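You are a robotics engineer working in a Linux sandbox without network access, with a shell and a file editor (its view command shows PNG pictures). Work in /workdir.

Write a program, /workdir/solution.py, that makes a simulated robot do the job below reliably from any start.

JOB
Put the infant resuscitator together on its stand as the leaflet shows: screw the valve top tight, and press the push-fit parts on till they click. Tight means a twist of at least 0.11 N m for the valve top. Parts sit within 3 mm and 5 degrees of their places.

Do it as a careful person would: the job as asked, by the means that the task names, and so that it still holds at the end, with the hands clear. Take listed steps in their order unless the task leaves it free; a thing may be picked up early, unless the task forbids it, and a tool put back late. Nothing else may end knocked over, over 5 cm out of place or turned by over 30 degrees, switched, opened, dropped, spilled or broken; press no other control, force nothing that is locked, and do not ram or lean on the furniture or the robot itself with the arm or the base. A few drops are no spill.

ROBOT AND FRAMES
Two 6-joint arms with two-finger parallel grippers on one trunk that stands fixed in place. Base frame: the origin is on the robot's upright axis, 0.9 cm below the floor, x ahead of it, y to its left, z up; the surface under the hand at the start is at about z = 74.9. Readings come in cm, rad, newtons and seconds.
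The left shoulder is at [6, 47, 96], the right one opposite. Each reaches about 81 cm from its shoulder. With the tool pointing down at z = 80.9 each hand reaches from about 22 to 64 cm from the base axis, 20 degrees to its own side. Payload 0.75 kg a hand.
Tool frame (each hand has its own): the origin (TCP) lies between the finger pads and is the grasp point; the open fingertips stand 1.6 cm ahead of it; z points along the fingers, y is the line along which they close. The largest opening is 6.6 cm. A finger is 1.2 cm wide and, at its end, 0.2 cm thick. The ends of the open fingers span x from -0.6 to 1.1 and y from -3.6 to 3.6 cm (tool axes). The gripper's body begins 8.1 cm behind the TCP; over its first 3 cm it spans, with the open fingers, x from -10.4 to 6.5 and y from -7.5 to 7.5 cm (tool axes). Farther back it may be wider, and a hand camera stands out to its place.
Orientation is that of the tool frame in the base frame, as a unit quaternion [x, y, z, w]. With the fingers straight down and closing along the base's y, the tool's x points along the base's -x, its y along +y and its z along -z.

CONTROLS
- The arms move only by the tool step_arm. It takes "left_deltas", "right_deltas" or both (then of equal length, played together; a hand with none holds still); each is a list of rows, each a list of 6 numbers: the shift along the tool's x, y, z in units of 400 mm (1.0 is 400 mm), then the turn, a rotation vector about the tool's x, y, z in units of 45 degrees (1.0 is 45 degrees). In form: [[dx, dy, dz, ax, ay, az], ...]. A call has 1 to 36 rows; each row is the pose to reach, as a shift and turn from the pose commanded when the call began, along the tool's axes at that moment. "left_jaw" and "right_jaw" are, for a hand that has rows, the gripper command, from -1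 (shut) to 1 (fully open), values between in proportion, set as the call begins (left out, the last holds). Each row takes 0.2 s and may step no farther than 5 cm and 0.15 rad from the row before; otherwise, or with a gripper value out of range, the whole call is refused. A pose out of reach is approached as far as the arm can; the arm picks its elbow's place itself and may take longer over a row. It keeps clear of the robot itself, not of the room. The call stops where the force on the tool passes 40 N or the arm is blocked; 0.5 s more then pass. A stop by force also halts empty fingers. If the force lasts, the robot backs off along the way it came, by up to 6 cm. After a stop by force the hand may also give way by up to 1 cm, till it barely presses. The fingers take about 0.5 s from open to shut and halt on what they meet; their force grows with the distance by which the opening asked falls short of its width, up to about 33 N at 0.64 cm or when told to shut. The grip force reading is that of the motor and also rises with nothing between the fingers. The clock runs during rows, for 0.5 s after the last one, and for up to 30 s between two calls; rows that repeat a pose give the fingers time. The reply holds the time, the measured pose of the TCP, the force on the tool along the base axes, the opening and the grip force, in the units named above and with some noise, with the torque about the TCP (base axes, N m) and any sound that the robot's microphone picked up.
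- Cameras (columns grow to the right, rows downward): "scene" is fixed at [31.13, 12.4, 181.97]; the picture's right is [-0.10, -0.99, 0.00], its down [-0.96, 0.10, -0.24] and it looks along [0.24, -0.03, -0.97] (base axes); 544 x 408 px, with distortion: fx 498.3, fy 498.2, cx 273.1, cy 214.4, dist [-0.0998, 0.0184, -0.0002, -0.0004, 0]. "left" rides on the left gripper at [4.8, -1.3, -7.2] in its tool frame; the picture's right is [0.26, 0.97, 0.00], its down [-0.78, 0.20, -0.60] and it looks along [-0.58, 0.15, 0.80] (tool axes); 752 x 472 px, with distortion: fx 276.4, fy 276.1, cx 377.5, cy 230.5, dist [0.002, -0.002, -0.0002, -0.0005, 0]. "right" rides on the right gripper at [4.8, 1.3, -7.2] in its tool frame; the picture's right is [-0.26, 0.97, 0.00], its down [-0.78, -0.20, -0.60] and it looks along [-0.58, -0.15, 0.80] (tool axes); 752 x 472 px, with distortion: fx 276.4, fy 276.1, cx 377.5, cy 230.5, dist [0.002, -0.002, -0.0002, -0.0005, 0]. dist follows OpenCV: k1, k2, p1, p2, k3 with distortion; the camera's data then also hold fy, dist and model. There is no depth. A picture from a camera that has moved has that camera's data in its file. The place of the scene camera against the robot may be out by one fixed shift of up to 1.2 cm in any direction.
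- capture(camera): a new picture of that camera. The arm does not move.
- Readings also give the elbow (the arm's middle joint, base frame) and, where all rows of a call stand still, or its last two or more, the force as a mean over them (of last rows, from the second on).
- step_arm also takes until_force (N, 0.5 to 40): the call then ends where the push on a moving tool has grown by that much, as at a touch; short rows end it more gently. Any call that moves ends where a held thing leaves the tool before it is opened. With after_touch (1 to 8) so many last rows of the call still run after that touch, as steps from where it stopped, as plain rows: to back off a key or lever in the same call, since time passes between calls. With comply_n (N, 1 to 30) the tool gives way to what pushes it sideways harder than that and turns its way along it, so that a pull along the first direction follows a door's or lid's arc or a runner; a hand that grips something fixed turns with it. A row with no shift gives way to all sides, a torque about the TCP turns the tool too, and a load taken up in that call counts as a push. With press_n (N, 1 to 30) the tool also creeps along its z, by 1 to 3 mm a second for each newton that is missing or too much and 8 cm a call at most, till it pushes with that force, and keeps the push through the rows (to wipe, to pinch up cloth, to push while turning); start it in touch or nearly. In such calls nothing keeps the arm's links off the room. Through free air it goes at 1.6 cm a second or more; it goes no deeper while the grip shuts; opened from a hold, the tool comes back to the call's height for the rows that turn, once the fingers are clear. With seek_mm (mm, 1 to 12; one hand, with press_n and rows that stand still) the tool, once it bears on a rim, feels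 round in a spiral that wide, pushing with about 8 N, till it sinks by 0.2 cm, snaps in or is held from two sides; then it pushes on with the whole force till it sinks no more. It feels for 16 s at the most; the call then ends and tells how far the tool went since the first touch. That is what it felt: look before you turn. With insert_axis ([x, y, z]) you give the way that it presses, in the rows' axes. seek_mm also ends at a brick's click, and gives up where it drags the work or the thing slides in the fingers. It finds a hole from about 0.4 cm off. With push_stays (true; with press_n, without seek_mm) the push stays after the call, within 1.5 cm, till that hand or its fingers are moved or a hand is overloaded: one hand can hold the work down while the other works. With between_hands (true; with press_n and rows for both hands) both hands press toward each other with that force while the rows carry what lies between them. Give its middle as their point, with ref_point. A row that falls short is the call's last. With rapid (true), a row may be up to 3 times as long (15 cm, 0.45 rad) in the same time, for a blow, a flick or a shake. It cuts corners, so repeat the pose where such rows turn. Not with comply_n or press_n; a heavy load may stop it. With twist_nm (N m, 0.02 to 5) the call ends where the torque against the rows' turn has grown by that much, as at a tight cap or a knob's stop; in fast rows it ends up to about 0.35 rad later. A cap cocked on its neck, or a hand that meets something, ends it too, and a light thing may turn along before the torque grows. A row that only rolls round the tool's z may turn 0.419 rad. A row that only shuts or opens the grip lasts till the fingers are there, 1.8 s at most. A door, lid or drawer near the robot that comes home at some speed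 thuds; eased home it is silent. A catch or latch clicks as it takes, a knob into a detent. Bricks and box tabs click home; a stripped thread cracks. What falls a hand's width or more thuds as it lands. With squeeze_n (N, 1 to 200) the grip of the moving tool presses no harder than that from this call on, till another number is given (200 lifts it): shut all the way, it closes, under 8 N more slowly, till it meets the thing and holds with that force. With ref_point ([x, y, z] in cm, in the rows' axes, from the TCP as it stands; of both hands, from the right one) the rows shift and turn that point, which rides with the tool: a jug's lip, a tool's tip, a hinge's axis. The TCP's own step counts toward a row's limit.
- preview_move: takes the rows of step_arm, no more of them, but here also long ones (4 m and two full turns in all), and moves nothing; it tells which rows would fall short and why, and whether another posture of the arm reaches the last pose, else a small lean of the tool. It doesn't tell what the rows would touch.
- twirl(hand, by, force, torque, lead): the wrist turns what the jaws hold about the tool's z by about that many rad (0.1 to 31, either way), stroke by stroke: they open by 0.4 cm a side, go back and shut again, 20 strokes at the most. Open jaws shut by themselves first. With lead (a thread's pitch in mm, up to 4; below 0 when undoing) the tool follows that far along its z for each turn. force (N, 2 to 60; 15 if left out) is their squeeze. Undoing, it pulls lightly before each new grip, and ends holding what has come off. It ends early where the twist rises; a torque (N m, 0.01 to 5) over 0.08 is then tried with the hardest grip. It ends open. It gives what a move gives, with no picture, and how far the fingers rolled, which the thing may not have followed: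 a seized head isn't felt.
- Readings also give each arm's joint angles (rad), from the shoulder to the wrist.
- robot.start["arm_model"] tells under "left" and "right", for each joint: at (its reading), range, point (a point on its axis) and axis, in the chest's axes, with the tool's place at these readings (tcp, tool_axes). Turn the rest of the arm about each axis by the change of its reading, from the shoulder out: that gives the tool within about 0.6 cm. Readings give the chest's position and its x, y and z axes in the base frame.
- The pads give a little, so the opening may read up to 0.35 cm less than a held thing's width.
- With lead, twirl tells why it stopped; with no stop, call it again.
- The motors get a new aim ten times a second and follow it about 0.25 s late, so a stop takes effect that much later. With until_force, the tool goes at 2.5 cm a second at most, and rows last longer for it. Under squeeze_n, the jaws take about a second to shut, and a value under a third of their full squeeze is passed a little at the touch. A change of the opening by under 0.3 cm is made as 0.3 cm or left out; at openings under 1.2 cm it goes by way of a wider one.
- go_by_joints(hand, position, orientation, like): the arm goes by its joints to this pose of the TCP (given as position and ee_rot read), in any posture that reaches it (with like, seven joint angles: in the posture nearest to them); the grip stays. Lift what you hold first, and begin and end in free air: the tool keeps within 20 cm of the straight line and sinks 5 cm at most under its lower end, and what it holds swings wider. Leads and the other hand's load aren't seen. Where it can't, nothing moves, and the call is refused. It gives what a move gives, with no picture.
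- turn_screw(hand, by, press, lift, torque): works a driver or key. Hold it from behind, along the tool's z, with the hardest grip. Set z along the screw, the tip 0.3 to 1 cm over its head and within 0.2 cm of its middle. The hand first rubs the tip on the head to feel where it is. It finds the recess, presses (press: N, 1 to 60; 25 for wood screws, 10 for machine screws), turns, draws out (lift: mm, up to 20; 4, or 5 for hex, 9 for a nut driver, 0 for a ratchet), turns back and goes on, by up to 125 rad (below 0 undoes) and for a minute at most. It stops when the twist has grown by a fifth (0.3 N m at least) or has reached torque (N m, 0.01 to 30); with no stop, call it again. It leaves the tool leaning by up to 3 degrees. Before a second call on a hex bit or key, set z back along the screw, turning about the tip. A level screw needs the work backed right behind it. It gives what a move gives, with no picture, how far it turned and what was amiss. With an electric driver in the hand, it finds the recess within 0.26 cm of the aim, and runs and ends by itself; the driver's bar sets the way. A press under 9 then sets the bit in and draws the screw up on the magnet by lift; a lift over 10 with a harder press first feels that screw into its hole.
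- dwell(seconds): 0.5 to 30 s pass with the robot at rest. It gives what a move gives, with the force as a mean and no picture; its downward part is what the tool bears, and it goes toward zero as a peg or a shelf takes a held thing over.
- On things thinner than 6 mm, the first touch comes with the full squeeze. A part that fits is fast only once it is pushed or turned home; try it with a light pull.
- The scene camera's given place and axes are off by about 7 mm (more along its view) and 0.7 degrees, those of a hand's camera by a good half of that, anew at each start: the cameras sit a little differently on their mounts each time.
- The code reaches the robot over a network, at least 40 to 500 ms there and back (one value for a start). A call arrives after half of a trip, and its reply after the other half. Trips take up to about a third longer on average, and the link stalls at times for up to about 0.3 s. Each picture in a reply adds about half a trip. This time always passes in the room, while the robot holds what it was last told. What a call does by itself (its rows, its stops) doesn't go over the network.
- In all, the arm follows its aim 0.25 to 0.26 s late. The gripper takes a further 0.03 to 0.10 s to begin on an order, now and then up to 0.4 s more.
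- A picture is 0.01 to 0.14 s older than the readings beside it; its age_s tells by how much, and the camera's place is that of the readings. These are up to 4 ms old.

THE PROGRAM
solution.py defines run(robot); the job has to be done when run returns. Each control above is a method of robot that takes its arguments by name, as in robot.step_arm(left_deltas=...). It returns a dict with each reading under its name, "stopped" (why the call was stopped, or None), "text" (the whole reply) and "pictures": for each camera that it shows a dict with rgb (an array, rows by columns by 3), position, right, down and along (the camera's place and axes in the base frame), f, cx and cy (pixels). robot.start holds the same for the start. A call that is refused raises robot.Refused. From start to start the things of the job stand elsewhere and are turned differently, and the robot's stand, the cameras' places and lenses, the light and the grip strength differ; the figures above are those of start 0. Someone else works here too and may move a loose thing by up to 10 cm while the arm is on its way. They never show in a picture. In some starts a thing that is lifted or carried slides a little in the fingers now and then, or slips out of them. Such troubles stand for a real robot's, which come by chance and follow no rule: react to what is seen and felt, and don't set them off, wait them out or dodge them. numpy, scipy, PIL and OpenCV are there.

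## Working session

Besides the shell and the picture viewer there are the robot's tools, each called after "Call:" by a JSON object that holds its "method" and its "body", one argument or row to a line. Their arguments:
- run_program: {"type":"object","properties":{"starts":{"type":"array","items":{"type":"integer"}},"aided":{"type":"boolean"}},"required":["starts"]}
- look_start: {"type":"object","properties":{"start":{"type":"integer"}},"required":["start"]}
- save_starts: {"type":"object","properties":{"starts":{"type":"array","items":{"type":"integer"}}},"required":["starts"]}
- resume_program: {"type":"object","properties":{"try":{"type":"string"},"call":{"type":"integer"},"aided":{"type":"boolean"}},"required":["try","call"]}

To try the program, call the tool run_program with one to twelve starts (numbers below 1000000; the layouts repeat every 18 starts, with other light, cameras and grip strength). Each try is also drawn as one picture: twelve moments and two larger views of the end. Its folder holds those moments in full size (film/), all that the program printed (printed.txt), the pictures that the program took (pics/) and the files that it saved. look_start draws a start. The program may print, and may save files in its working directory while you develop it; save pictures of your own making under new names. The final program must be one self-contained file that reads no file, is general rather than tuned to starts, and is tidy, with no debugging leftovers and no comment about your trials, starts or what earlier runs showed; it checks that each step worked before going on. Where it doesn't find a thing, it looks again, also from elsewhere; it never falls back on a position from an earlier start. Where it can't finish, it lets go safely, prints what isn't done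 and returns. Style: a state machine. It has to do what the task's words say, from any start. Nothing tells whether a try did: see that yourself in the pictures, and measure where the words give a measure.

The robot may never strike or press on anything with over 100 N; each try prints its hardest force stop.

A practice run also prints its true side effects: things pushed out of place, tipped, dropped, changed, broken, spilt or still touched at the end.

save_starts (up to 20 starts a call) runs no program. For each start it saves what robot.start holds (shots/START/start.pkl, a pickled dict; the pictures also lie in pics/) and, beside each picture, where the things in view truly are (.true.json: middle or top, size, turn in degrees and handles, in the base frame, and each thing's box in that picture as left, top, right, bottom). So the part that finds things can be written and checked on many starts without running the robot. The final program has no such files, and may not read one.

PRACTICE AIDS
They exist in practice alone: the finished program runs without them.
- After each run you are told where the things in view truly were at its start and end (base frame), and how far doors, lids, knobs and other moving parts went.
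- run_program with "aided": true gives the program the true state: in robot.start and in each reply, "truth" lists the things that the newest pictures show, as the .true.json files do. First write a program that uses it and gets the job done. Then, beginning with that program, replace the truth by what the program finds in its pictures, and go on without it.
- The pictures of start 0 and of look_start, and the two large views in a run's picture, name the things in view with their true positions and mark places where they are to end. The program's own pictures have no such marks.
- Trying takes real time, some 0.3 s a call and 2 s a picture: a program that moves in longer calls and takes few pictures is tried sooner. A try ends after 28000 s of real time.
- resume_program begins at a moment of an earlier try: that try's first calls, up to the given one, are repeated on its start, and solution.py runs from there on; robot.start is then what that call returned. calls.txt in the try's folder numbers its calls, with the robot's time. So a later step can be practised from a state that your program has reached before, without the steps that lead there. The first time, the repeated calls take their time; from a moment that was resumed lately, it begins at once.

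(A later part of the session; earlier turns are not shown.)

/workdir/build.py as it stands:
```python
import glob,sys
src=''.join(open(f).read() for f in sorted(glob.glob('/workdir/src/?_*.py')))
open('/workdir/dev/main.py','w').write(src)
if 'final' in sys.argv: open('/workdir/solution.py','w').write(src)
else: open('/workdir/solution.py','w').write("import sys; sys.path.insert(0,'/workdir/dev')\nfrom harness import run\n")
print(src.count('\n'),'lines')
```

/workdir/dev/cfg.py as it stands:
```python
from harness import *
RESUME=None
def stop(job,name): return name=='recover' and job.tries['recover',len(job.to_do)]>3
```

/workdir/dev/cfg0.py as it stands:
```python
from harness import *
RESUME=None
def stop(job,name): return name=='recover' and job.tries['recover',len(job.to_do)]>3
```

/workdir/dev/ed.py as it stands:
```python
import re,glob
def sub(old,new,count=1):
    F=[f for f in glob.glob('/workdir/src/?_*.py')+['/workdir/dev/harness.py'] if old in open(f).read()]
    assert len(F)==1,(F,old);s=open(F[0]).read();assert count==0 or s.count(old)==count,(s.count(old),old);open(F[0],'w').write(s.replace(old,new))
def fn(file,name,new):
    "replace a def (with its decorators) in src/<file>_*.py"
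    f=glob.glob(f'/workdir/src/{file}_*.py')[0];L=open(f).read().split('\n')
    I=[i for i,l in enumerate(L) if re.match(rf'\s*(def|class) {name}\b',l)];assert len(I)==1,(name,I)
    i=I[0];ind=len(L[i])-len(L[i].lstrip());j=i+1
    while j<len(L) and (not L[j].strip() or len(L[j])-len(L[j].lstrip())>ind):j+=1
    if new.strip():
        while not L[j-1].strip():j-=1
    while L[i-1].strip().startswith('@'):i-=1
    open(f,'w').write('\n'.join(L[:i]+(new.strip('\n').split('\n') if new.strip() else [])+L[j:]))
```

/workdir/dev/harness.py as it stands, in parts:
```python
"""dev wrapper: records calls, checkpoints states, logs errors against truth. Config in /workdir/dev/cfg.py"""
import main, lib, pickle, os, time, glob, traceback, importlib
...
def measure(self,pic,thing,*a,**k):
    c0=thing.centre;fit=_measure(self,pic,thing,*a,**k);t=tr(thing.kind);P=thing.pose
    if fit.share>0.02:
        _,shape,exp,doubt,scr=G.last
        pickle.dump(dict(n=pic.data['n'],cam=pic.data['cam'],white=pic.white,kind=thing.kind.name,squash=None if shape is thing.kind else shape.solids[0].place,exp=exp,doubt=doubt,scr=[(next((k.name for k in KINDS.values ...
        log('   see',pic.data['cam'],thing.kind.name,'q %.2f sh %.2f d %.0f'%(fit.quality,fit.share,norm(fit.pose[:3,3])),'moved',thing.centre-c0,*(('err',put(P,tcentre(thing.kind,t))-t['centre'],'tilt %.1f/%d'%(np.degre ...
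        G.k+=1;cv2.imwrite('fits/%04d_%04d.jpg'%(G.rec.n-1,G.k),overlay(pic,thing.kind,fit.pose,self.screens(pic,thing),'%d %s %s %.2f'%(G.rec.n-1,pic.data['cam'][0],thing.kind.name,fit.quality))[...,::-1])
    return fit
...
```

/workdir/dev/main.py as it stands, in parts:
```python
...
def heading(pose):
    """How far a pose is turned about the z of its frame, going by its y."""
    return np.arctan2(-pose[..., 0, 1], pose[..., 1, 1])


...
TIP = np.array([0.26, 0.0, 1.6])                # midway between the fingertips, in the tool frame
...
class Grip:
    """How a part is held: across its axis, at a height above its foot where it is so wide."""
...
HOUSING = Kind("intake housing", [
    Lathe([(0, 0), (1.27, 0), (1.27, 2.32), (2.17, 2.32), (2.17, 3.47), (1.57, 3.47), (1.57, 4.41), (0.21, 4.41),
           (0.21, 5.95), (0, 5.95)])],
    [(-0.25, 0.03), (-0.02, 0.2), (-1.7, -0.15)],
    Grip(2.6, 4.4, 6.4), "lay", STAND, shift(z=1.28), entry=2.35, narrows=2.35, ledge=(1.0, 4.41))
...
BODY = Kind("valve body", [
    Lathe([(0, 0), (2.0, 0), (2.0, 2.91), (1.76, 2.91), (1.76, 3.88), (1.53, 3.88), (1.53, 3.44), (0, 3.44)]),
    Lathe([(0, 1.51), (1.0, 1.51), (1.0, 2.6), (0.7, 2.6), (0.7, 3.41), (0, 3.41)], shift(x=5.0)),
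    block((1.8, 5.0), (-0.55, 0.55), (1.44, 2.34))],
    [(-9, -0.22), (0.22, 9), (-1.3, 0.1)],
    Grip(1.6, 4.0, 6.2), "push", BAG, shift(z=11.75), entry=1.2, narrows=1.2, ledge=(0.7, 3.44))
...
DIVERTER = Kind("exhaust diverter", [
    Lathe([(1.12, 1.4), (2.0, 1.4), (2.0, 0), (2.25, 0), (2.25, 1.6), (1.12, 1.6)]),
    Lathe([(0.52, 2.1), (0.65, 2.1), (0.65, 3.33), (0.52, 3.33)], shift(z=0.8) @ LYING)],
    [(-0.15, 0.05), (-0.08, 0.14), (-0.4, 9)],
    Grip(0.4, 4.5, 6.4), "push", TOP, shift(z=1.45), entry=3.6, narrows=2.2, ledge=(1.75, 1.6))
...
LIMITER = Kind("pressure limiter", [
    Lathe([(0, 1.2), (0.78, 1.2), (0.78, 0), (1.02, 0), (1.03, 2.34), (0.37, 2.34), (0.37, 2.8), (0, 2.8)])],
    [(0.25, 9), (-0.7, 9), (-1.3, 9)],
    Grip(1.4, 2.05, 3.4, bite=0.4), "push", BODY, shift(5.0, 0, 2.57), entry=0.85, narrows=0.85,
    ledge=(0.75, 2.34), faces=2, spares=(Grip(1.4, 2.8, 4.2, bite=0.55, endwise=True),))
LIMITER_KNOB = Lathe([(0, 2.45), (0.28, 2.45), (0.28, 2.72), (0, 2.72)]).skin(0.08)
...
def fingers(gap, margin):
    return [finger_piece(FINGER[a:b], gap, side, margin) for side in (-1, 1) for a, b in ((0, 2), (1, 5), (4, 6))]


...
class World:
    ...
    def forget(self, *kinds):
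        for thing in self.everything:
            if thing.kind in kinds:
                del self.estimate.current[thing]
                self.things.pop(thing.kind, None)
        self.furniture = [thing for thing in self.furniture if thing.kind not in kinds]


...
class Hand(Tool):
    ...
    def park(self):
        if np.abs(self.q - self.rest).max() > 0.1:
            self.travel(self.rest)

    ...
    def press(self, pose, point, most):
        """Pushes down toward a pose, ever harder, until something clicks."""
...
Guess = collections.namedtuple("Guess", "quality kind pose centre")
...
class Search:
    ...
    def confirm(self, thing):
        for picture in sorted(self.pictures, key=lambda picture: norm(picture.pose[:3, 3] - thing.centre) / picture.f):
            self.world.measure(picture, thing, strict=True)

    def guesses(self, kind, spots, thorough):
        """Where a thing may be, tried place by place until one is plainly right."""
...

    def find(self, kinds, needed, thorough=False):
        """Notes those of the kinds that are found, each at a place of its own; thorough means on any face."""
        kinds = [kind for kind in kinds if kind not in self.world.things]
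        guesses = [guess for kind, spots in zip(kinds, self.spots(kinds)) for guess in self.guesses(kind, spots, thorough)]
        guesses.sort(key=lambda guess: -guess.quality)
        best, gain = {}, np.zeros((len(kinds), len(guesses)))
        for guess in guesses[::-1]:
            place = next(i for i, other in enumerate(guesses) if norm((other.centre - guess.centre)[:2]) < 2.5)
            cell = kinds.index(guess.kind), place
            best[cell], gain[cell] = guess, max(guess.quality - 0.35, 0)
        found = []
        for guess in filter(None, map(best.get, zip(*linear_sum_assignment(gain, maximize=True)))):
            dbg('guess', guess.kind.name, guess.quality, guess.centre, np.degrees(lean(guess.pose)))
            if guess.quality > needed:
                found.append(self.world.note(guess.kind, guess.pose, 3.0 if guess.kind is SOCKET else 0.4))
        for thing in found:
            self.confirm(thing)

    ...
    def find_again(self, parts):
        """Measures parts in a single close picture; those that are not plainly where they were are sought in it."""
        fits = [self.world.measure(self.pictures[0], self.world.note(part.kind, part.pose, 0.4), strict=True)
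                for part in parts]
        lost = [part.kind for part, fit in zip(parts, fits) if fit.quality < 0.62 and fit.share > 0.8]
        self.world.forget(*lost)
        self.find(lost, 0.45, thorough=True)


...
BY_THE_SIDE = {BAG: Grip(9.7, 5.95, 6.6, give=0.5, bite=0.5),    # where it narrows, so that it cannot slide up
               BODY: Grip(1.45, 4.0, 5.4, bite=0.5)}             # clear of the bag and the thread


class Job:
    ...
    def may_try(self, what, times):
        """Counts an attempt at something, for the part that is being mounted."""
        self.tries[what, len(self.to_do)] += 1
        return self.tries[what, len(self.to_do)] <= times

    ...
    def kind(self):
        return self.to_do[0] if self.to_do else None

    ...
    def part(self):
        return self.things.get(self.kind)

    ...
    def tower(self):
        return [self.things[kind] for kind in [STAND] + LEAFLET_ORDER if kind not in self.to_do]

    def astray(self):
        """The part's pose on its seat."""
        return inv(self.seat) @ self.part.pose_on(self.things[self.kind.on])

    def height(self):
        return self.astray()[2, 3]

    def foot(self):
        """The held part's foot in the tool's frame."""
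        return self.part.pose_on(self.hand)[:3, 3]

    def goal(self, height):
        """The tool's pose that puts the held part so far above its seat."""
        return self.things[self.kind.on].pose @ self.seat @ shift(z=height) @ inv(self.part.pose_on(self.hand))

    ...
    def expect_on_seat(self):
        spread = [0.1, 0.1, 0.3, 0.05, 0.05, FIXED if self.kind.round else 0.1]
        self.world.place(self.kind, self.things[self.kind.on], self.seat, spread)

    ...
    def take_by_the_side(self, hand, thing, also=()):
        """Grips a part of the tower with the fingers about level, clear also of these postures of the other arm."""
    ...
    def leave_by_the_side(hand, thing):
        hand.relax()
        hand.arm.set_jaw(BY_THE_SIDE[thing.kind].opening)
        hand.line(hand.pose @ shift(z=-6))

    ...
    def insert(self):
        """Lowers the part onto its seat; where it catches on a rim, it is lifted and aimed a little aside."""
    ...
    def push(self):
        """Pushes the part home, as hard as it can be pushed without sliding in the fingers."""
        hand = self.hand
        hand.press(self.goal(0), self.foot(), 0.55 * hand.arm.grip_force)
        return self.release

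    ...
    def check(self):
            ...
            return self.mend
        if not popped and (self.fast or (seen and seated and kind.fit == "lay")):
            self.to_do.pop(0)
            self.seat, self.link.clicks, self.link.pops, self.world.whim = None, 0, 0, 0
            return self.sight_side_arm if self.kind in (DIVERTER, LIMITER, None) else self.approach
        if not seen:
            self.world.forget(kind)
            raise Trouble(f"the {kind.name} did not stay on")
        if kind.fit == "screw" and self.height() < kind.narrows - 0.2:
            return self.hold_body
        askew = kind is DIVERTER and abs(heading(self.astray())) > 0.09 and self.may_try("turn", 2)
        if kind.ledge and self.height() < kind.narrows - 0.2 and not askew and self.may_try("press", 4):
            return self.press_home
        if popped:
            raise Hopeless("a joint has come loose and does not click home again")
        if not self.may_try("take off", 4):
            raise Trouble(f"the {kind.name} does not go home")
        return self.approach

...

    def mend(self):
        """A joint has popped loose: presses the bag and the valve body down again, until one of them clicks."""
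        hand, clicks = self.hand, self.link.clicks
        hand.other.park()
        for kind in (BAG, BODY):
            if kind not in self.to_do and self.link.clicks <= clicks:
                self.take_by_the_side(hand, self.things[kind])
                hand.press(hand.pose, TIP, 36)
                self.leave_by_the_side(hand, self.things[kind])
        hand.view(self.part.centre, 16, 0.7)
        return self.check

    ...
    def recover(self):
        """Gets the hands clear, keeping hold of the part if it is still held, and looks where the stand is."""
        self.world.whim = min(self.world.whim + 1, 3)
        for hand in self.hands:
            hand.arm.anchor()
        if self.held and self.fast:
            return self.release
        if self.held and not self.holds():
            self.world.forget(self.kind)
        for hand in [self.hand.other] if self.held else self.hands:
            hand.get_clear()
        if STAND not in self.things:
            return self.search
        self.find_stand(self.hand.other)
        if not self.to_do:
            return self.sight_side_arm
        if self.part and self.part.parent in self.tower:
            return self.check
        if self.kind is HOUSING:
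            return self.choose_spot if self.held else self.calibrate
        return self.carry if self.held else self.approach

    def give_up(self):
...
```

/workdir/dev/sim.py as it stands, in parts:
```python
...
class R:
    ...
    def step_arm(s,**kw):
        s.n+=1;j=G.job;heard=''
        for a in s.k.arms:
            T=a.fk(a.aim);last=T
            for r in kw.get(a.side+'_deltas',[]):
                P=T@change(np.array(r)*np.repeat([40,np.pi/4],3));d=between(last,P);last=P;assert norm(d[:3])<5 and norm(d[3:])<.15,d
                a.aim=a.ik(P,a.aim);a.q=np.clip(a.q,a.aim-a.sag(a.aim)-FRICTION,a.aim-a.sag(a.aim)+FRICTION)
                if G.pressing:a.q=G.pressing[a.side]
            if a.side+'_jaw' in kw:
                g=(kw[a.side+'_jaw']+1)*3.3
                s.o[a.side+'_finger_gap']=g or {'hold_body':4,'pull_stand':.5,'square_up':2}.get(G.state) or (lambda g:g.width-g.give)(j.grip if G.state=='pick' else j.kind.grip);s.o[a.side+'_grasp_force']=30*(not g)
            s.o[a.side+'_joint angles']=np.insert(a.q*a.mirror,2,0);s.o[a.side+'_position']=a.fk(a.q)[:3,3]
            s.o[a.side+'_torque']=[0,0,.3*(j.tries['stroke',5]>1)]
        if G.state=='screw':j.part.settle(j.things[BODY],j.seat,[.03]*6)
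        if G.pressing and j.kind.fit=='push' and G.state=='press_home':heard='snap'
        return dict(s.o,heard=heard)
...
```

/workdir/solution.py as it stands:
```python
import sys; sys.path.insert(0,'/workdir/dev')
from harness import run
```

```bash
cd /workdir/dev; cat > /tmp/e6.py <<'E'
import sys;sys.path.insert(0,'/workdir/dev')
from ed import *
sub('''        lost = [part.kind for part, fit in zip(parts, fits) if fit.quality < 0.62 and fit.share > 0.8]
        self.world.forget(*lost)
        self.find(lost, 0.45, thorough=True)
''','''        doubtful = [Guess(fit.quality + 0.03, part.kind, part.pose, part.centre) for part, fit in zip(parts, fits)
                    if fit.quality < 0.62 and fit.share > (0.8 if fit.seen else 0.45)]
        kinds = [guess.kind for guess in doubtful]
        self.world.forget(*kinds)
        self.find(kinds, 0.45, thorough=True, hints=doubtful)
''')
sub('''    def find(self, kinds, needed, thorough=False):''','''    def find(self, kinds, needed, thorough=False, hints=()):''')
sub('''        guesses.sort(key=lambda guess: -guess.quality)
''','''        guesses = sorted([*guesses, *hints], key=lambda guess: -guess.quality)
''')
sub('''            self.world.measure(picture, thing, strict=True)

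''','''            self.world.measure(picture, thing, strict=len(self.pictures) > 1)

''')
sub('''        if self.kind is HOUSING:
            return self.choose_spot if self.held else self.calibrate
        return self.carry if self.held else self.approach
''','''        if self.held:
            return self.choose_spot if self.kind is HOUSING else self.carry
        if self.part and self.tries["recover", len(self.to_do)] % 3 == 0:
            self.world.false_leads[self.kind].append(self.part.centre)
            return self.search
        return self.calibrate if self.kind is HOUSING else self.approach
''')
sub('''               BODY: Grip(1.45, 4.0, 5.4, bite=0.5)}             # clear of the bag and the thread
''','''               BODY: Grip(1.45, 4.0, 5.4, bite=0.5),             # clear of the bag and the thread
               LIMITER: Grip(0.84, 3.9, 5.6, bite=0.45, endwise=True)}      # together with the side arm under it
''')
sub('''        """Pushes the part home, as hard as it can be pushed without sliding in the fingers."""
        hand = self.hand
        hand.press(self.goal(0), self.foot(), 0.55 * hand.arm.grip_force)
''','''        """Pushes the part as hard as it can be without sliding in the fingers; on the side arm only lightly."""
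        hand = self.hand
        hand.press(self.goal(0), self.foot(), 5 if self.kind is LIMITER else 0.55 * hand.arm.grip_force)
''')
sub('''        if kind.ledge and self.height() < kind.narrows - 0.2 and not askew and self.may_try("press", 4):
            return self.press_home
''','''        started = self.height() < kind.narrows - 0.2 and not askew
        if started and kind is LIMITER and self.may_try("squeeze", 3):
            return self.squeeze_home
        if started and kind.ledge and self.may_try("press", 4):
            return self.press_home
''')
sub('''        if kind.fit == "screw" and self.height() < kind.narrows - 0.2:
            return self.hold_body
        askew = kind is DIVERTER and abs(heading(self.astray())) > 0.09 and self.may_try("turn", 2)
        started = self.height() < kind.narrows - 0.2 and not askew
''','''        askew = kind is DIVERTER and abs(heading(self.astray())) > 0.09 and self.may_try("turn", 2)
        started = self.height() < kind.narrows - 0.2 and not askew
        if started and kind.fit == "screw":
            return self.hold_body
''')
sub('''    def mend(self):''','''    def squeeze_home(self):
        """Squeezes the limiter and the side arm together, since a hard push on that arm would tip the tower."""
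        left, self.hand = self.hands
        left.park()
        self.take_by_the_side(self.hand, self.part)
        if not self.fast:
            self.hand.press(self.hand.pose, TIP, 5 * self.tries["squeeze", len(self.to_do)])
        self.leave_by_the_side(self.hand, self.part)
        self.expect_on_seat()
        return self.check

    def mend(self):''')
sub('''entry=0.85, narrows=0.85,
    ledge=(0.75, 2.34), faces=2,''','''entry=0.85, narrows=0.85,
    faces=2,''')
E
python /tmp/e6.py; cd ..; python build.py; echo "RESUME=('033_start87',903,'push')" >> dev/cfg.py; sed -n 1,200p dev/harness.py | grep -n "resume\|RESUME" | head; sed -n '/def load/,/^def /p' dev/harness.py | head -30
```

```text
2398 lines
83:def run(robot,resume=None,rec=None):
88:        if resume or robot.start['time_s']>0:
89:            r,n,*nm=resume or cfg.RESUME
```

Call:
{"method": "resume_program", "body": {
  "try": "033_start87",
  "call": 903,
  "aided": true
}}

```text
start 87: the program ran to its end; ended at 1741 s after 29 calls; force stops 0; side effects: none; picture: runs/034_start87/film.png
truly, at the start (base frame, cm): resuscitator stand middle [41.9, -2.7, 76.1], turned 179.0 degrees; intake housing middle [63.6, 22.3, 78.1], turned -136.0 degrees; intake disc middle [47.9, 35.8, 75.7], turned -122.0 degrees; lip valve middle [34.5, -30.5, 75.6], turned 95.0 degrees; membrane ring middle [43.3, -39.5, 75.7], turned -23.0 degrees; resuscitator bag middle [56.1, 36.0, 78.3], turned -100.0 degrees; valve body middle [56.0, 21.9, 77.1], turned -29.0 degrees; valve top middle [45.4, -23.8, 77.6], turned 90.0 degrees; exhaust diverter middle [53.9, -23.0, 76.0], turned -86.0 degrees; face mask middle [59.2, -31.2, 77.1], turned -133.0 degrees; pressure limiter middle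 [49.1, -31.1, 76.2], turned -173.0 degrees; valve parts tray middle [50.8, -29.3, 75.0], turned -86.0 degrees; bag parts tray middle [55.3, 27.8, 75.0], turned -77.0 degrees; theatre towel middle [62.3, -59.6, 76.5], its own corners [[60.1, -61.5, 74.4], [56.1, -69.9, 77.5], [65.1, -66.9, 78.1], [67.1, -52.3, 74.4]], 19% lying open; resuscitator leaflet middle [80.7, -19.0, 87.6], turned -107.0 degrees
truly, at the end (base frame, cm): resuscitator stand middle [39.0, -3.9, 76.1], turned -179.0 degrees; resuscitator bag middle [38.9, -4.0, 85.6], turned 78.0 degrees; valve top middle [38.9, -4.0, 96.4], turned 113.0 degrees; exhaust diverter middle [38.9, -3.4, 96.2], turned -86.0 degrees; face mask middle [38.9, -4.0, 99.1], turned -92.0 degrees; pressure limiter middle [39.2, -9.0, 94.9], turned -79.0 degrees; valve parts tray middle [50.8, -29.3, 75.0], turned -86.0 degrees; theatre towel middle [62.3, -59.6, 76.5], its own corners [[60.1, -61.5, 74.4], [56.1, -69.9, 77.5], [65.1, -66.9, 78.1], [67.1, -52.3, 74.4]], 19% lying open; bag parts tray middle [55.3, 27.8, 75.0], turned -77.0 degrees
The resuscitator is put together.
```

```bash
cd /workdir; grep -v "see .*\(stand\|housing\|disc\|lip\|ring\|bag\|top\|diverter\|mask\)" runs/034_start87/log.txt | cut -c1-170
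```

```text
903 STATE push pressure limiter t 1652 cpu 0
906    dbg press 5 [ 0.02 -0.08 -0.01] [-3.5, -4.0, 10.9]
906 STATE release pressure limiter t 1656 cpu 0
908    jaw right (3.4,) gap 3.36 force 0.1
909    line right miss [0.13 0.06 0.15] q [0.57 0.2  1.7  0.76 0.96 1.75] dq [-0.4  0.2 -4.1  0.6 -1.6 -6.9] lean 42
909 STATE check pressure limiter t 1663 cpu 0
910    see left valve body q 0.86 sh 0.24 d 18 moved [-0.04  0.04 -0.01] err [ 0.1  -0.15 -0.07] tilt 0.4/0
910    see left pressure limiter q 0.78 sh 1.00 d 18 moved [0.03 0.05 0.13] err [ 0.01 -0.1  -0.17] tilt 1.9/0
911    see right valve body q 0.81 sh 0.21 d 20 moved [ 0.01 -0.   -0.01] err [ 0.08 -0.14 -0.06] tilt 0.5/0
911    see right pressure limiter q 0.73 sh 1.00 d 16 moved [-0. -0. -0.] err [ 0.04 -0.12 -0.19] tilt 0.7/0
911    dbg CHECK pressure limiter True False [ 0.03 -0.03  0.13] 0.62 0.0 pressure limiter [39.3, -8.9, 95.1] yaw -79 tilt 0
911 STATE squeeze_home pressure limiter t 1663 cpu 1
917    see right pressure limiter q 0.78 sh 0.78 d 15 moved [-0.17 -0.11 -0.03] err [-0.13 -0.23 -0.21] tilt 0.8/0
918    line right miss [ 0.11 -0.01 -0.2 ] q [ 0.83  0.36  2.42 -0.06 -1.22 -1.55] dq [ 1.9  5.8 -2.6  8.7  0.3 -2. ] lean 91
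919    see right pressure limiter q 0.77 sh 0.71 d 12 moved [-0.01 -0.05 -0.01] err [-0.14 -0.28 -0.23] tilt 0.7/0
920    line right miss [-0.07 -0.08 -0.08] q [ 0.84  0.39  2.33 -0.05 -1.17 -1.55] dq [-0.   1.3  3.9  0.2 -5.4 -1.5] lean 91
921    line right miss [ 0.04  0.03 -0.11] q [ 0.84  0.39  2.33 -0.05 -1.15 -1.56] dq [ 1.5  0.2 -1.5  4.1  7.3 -2.7] lean 91
922    jaw right (0, 6) gap 4.06 force 7.4
923   !! ['heard: snap']
923    jaw right (0, 200.0) gap 3.9 force 27.4
925    jaw right (5.6,) gap 5.6 force 0.1
926    line right miss [-0.09  0.11  0.03] q [ 0.83  0.3   2.55 -0.06 -1.27 -1.56] dq [ 5.9 -4.4 -0.6  5.9  8.9 -5.4] lean 90
926 STATE check pressure limiter t 1718 cpu 2
928    see right valve body q 0.73 sh 0.67 d 20 moved [-0.15 -0.11  0.  ] err [-0.06 -0.3  -0.09] tilt 1.4/0
928    see right pressure limiter q 0.75 sh 0.70 d 15 moved [ 0.05 -0.04 -0.01] err [-0.11 -0.17 -0.16] tilt 5.8/0
928    dbg CHECK pressure limiter True True [-0.19  0.   -0.  ] 6.69 -0.1 pressure limiter [39.2, -9.0, 94.9] yaw -79 tilt 0
928 STATE sight_side_arm  t 1718 cpu 3
931    see right valve body q 0.83 sh 0.20 d 19 moved [0.03 0.01 0.  ] err [ 0.04 -0.1  -0.08] tilt 0.6/0
931    see right pressure limiter q 0.65 sh 1.00 d 15 moved [0.   0.12 0.02] err [ 0.03 -0.01 -0.13] tilt 3.7/0
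931 STATE square_up  t 1733 cpu 4
931    dbg askew 1.71 valve body [39.0, -6.0, 92.9] yaw -87 tilt 0 stand [39.0, -3.9, 76.1] yaw -179 tilt 0
931 STATE finish  t 1733 cpu 4
932 PRINT The resuscitator is put together.
932 END cpu 4
```

View /workdir/runs/034_start87/film.png

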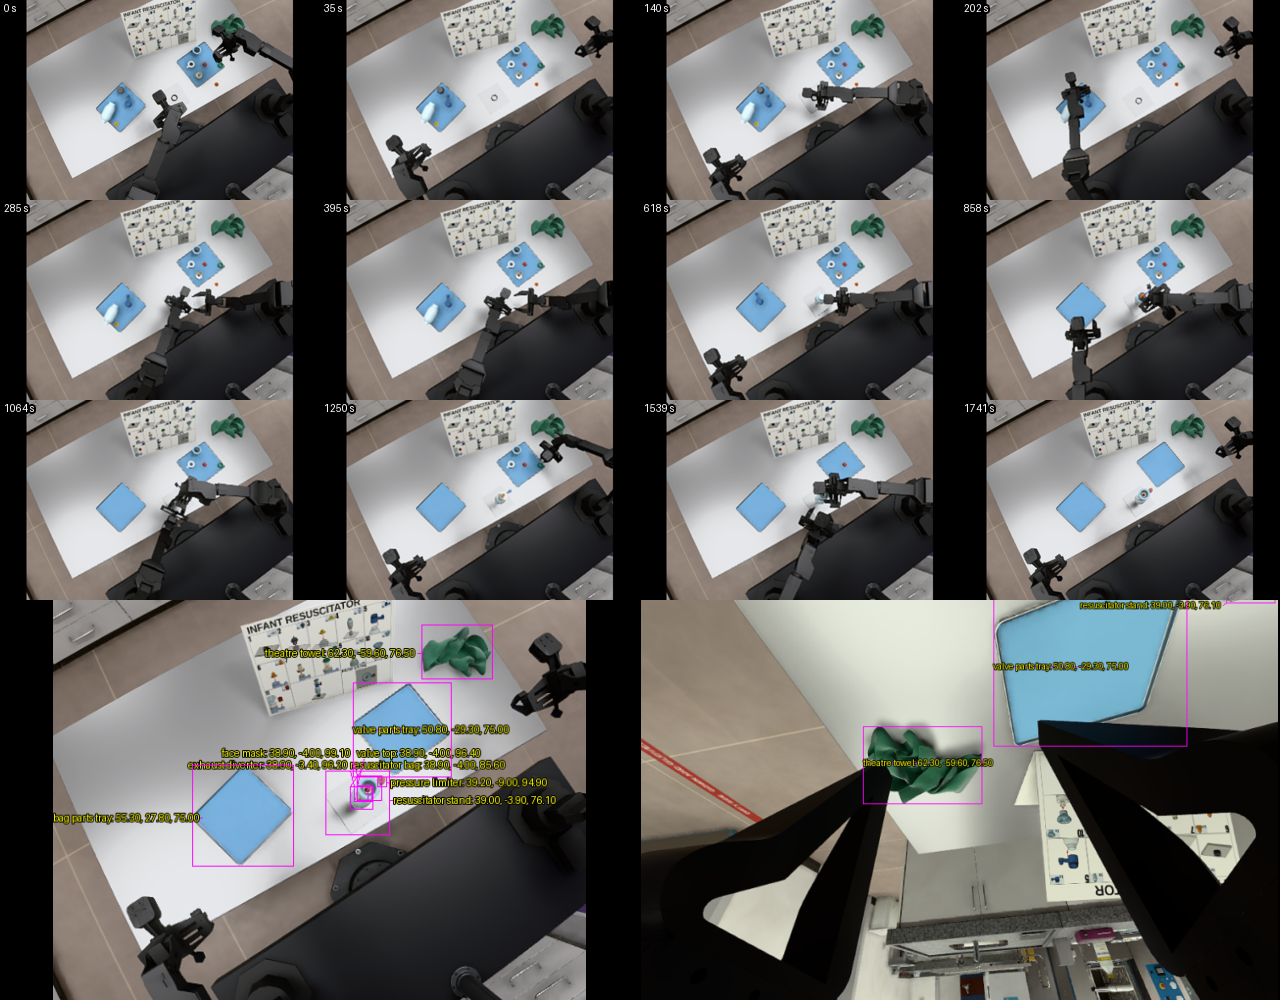

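```bash
cd /workdir; cp dev/cfg0.py dev/cfg.py; cd dev; sed -i "s/{'hold_body':4,/{'hold_body':4,'squeeze_home':3.9,/; s/        if G.pressing and j.kind.fit=='push' and G.state=='press_home':heard='snap'/        if G.pressing and j.kind.fit=='push' and G.state in('press_home','squeeze_home'):heard='snap'/" sim.py; OMP_NUM_THREADS=1 OPENBLAS_NUM_THREADS=1 timeout 570 python sim.py 'range(18)' '[0]' 2>&1 | tail -60
```

```text
(0, 0) [41.  5.] way(0.8, 0):hold_body pd:rter
(1, 0) [35. -9.] pd:body
(3, 0) [38. -3.] pd:body way(0.8, 0):hold_body
(4, 0) [39. -4.] pd:iter
(6, 0) [44. -8.] pd:body
(7, 0) [38.  3.] way(0.8, 0):hold_body pd:iter
(8, 0) [40.  5.] way(0.8, 0):hold_body
(9, 0) [39. -4.] way(0.8, 0):hold_body
(10, 0) [37.  2.] way(0.8, 0):hold_body way(0.8, 15):approach
(12, 0) [38.  2.] way(0.8, 0):approach pd:rter
(14, 0) [38.  3.] way(0.8, 15):approach
(17, 0) [40. -4.] way(0.8, 0):carry pd:body way(0.8, 15):hold_body
cpu 33.476581090999986
```

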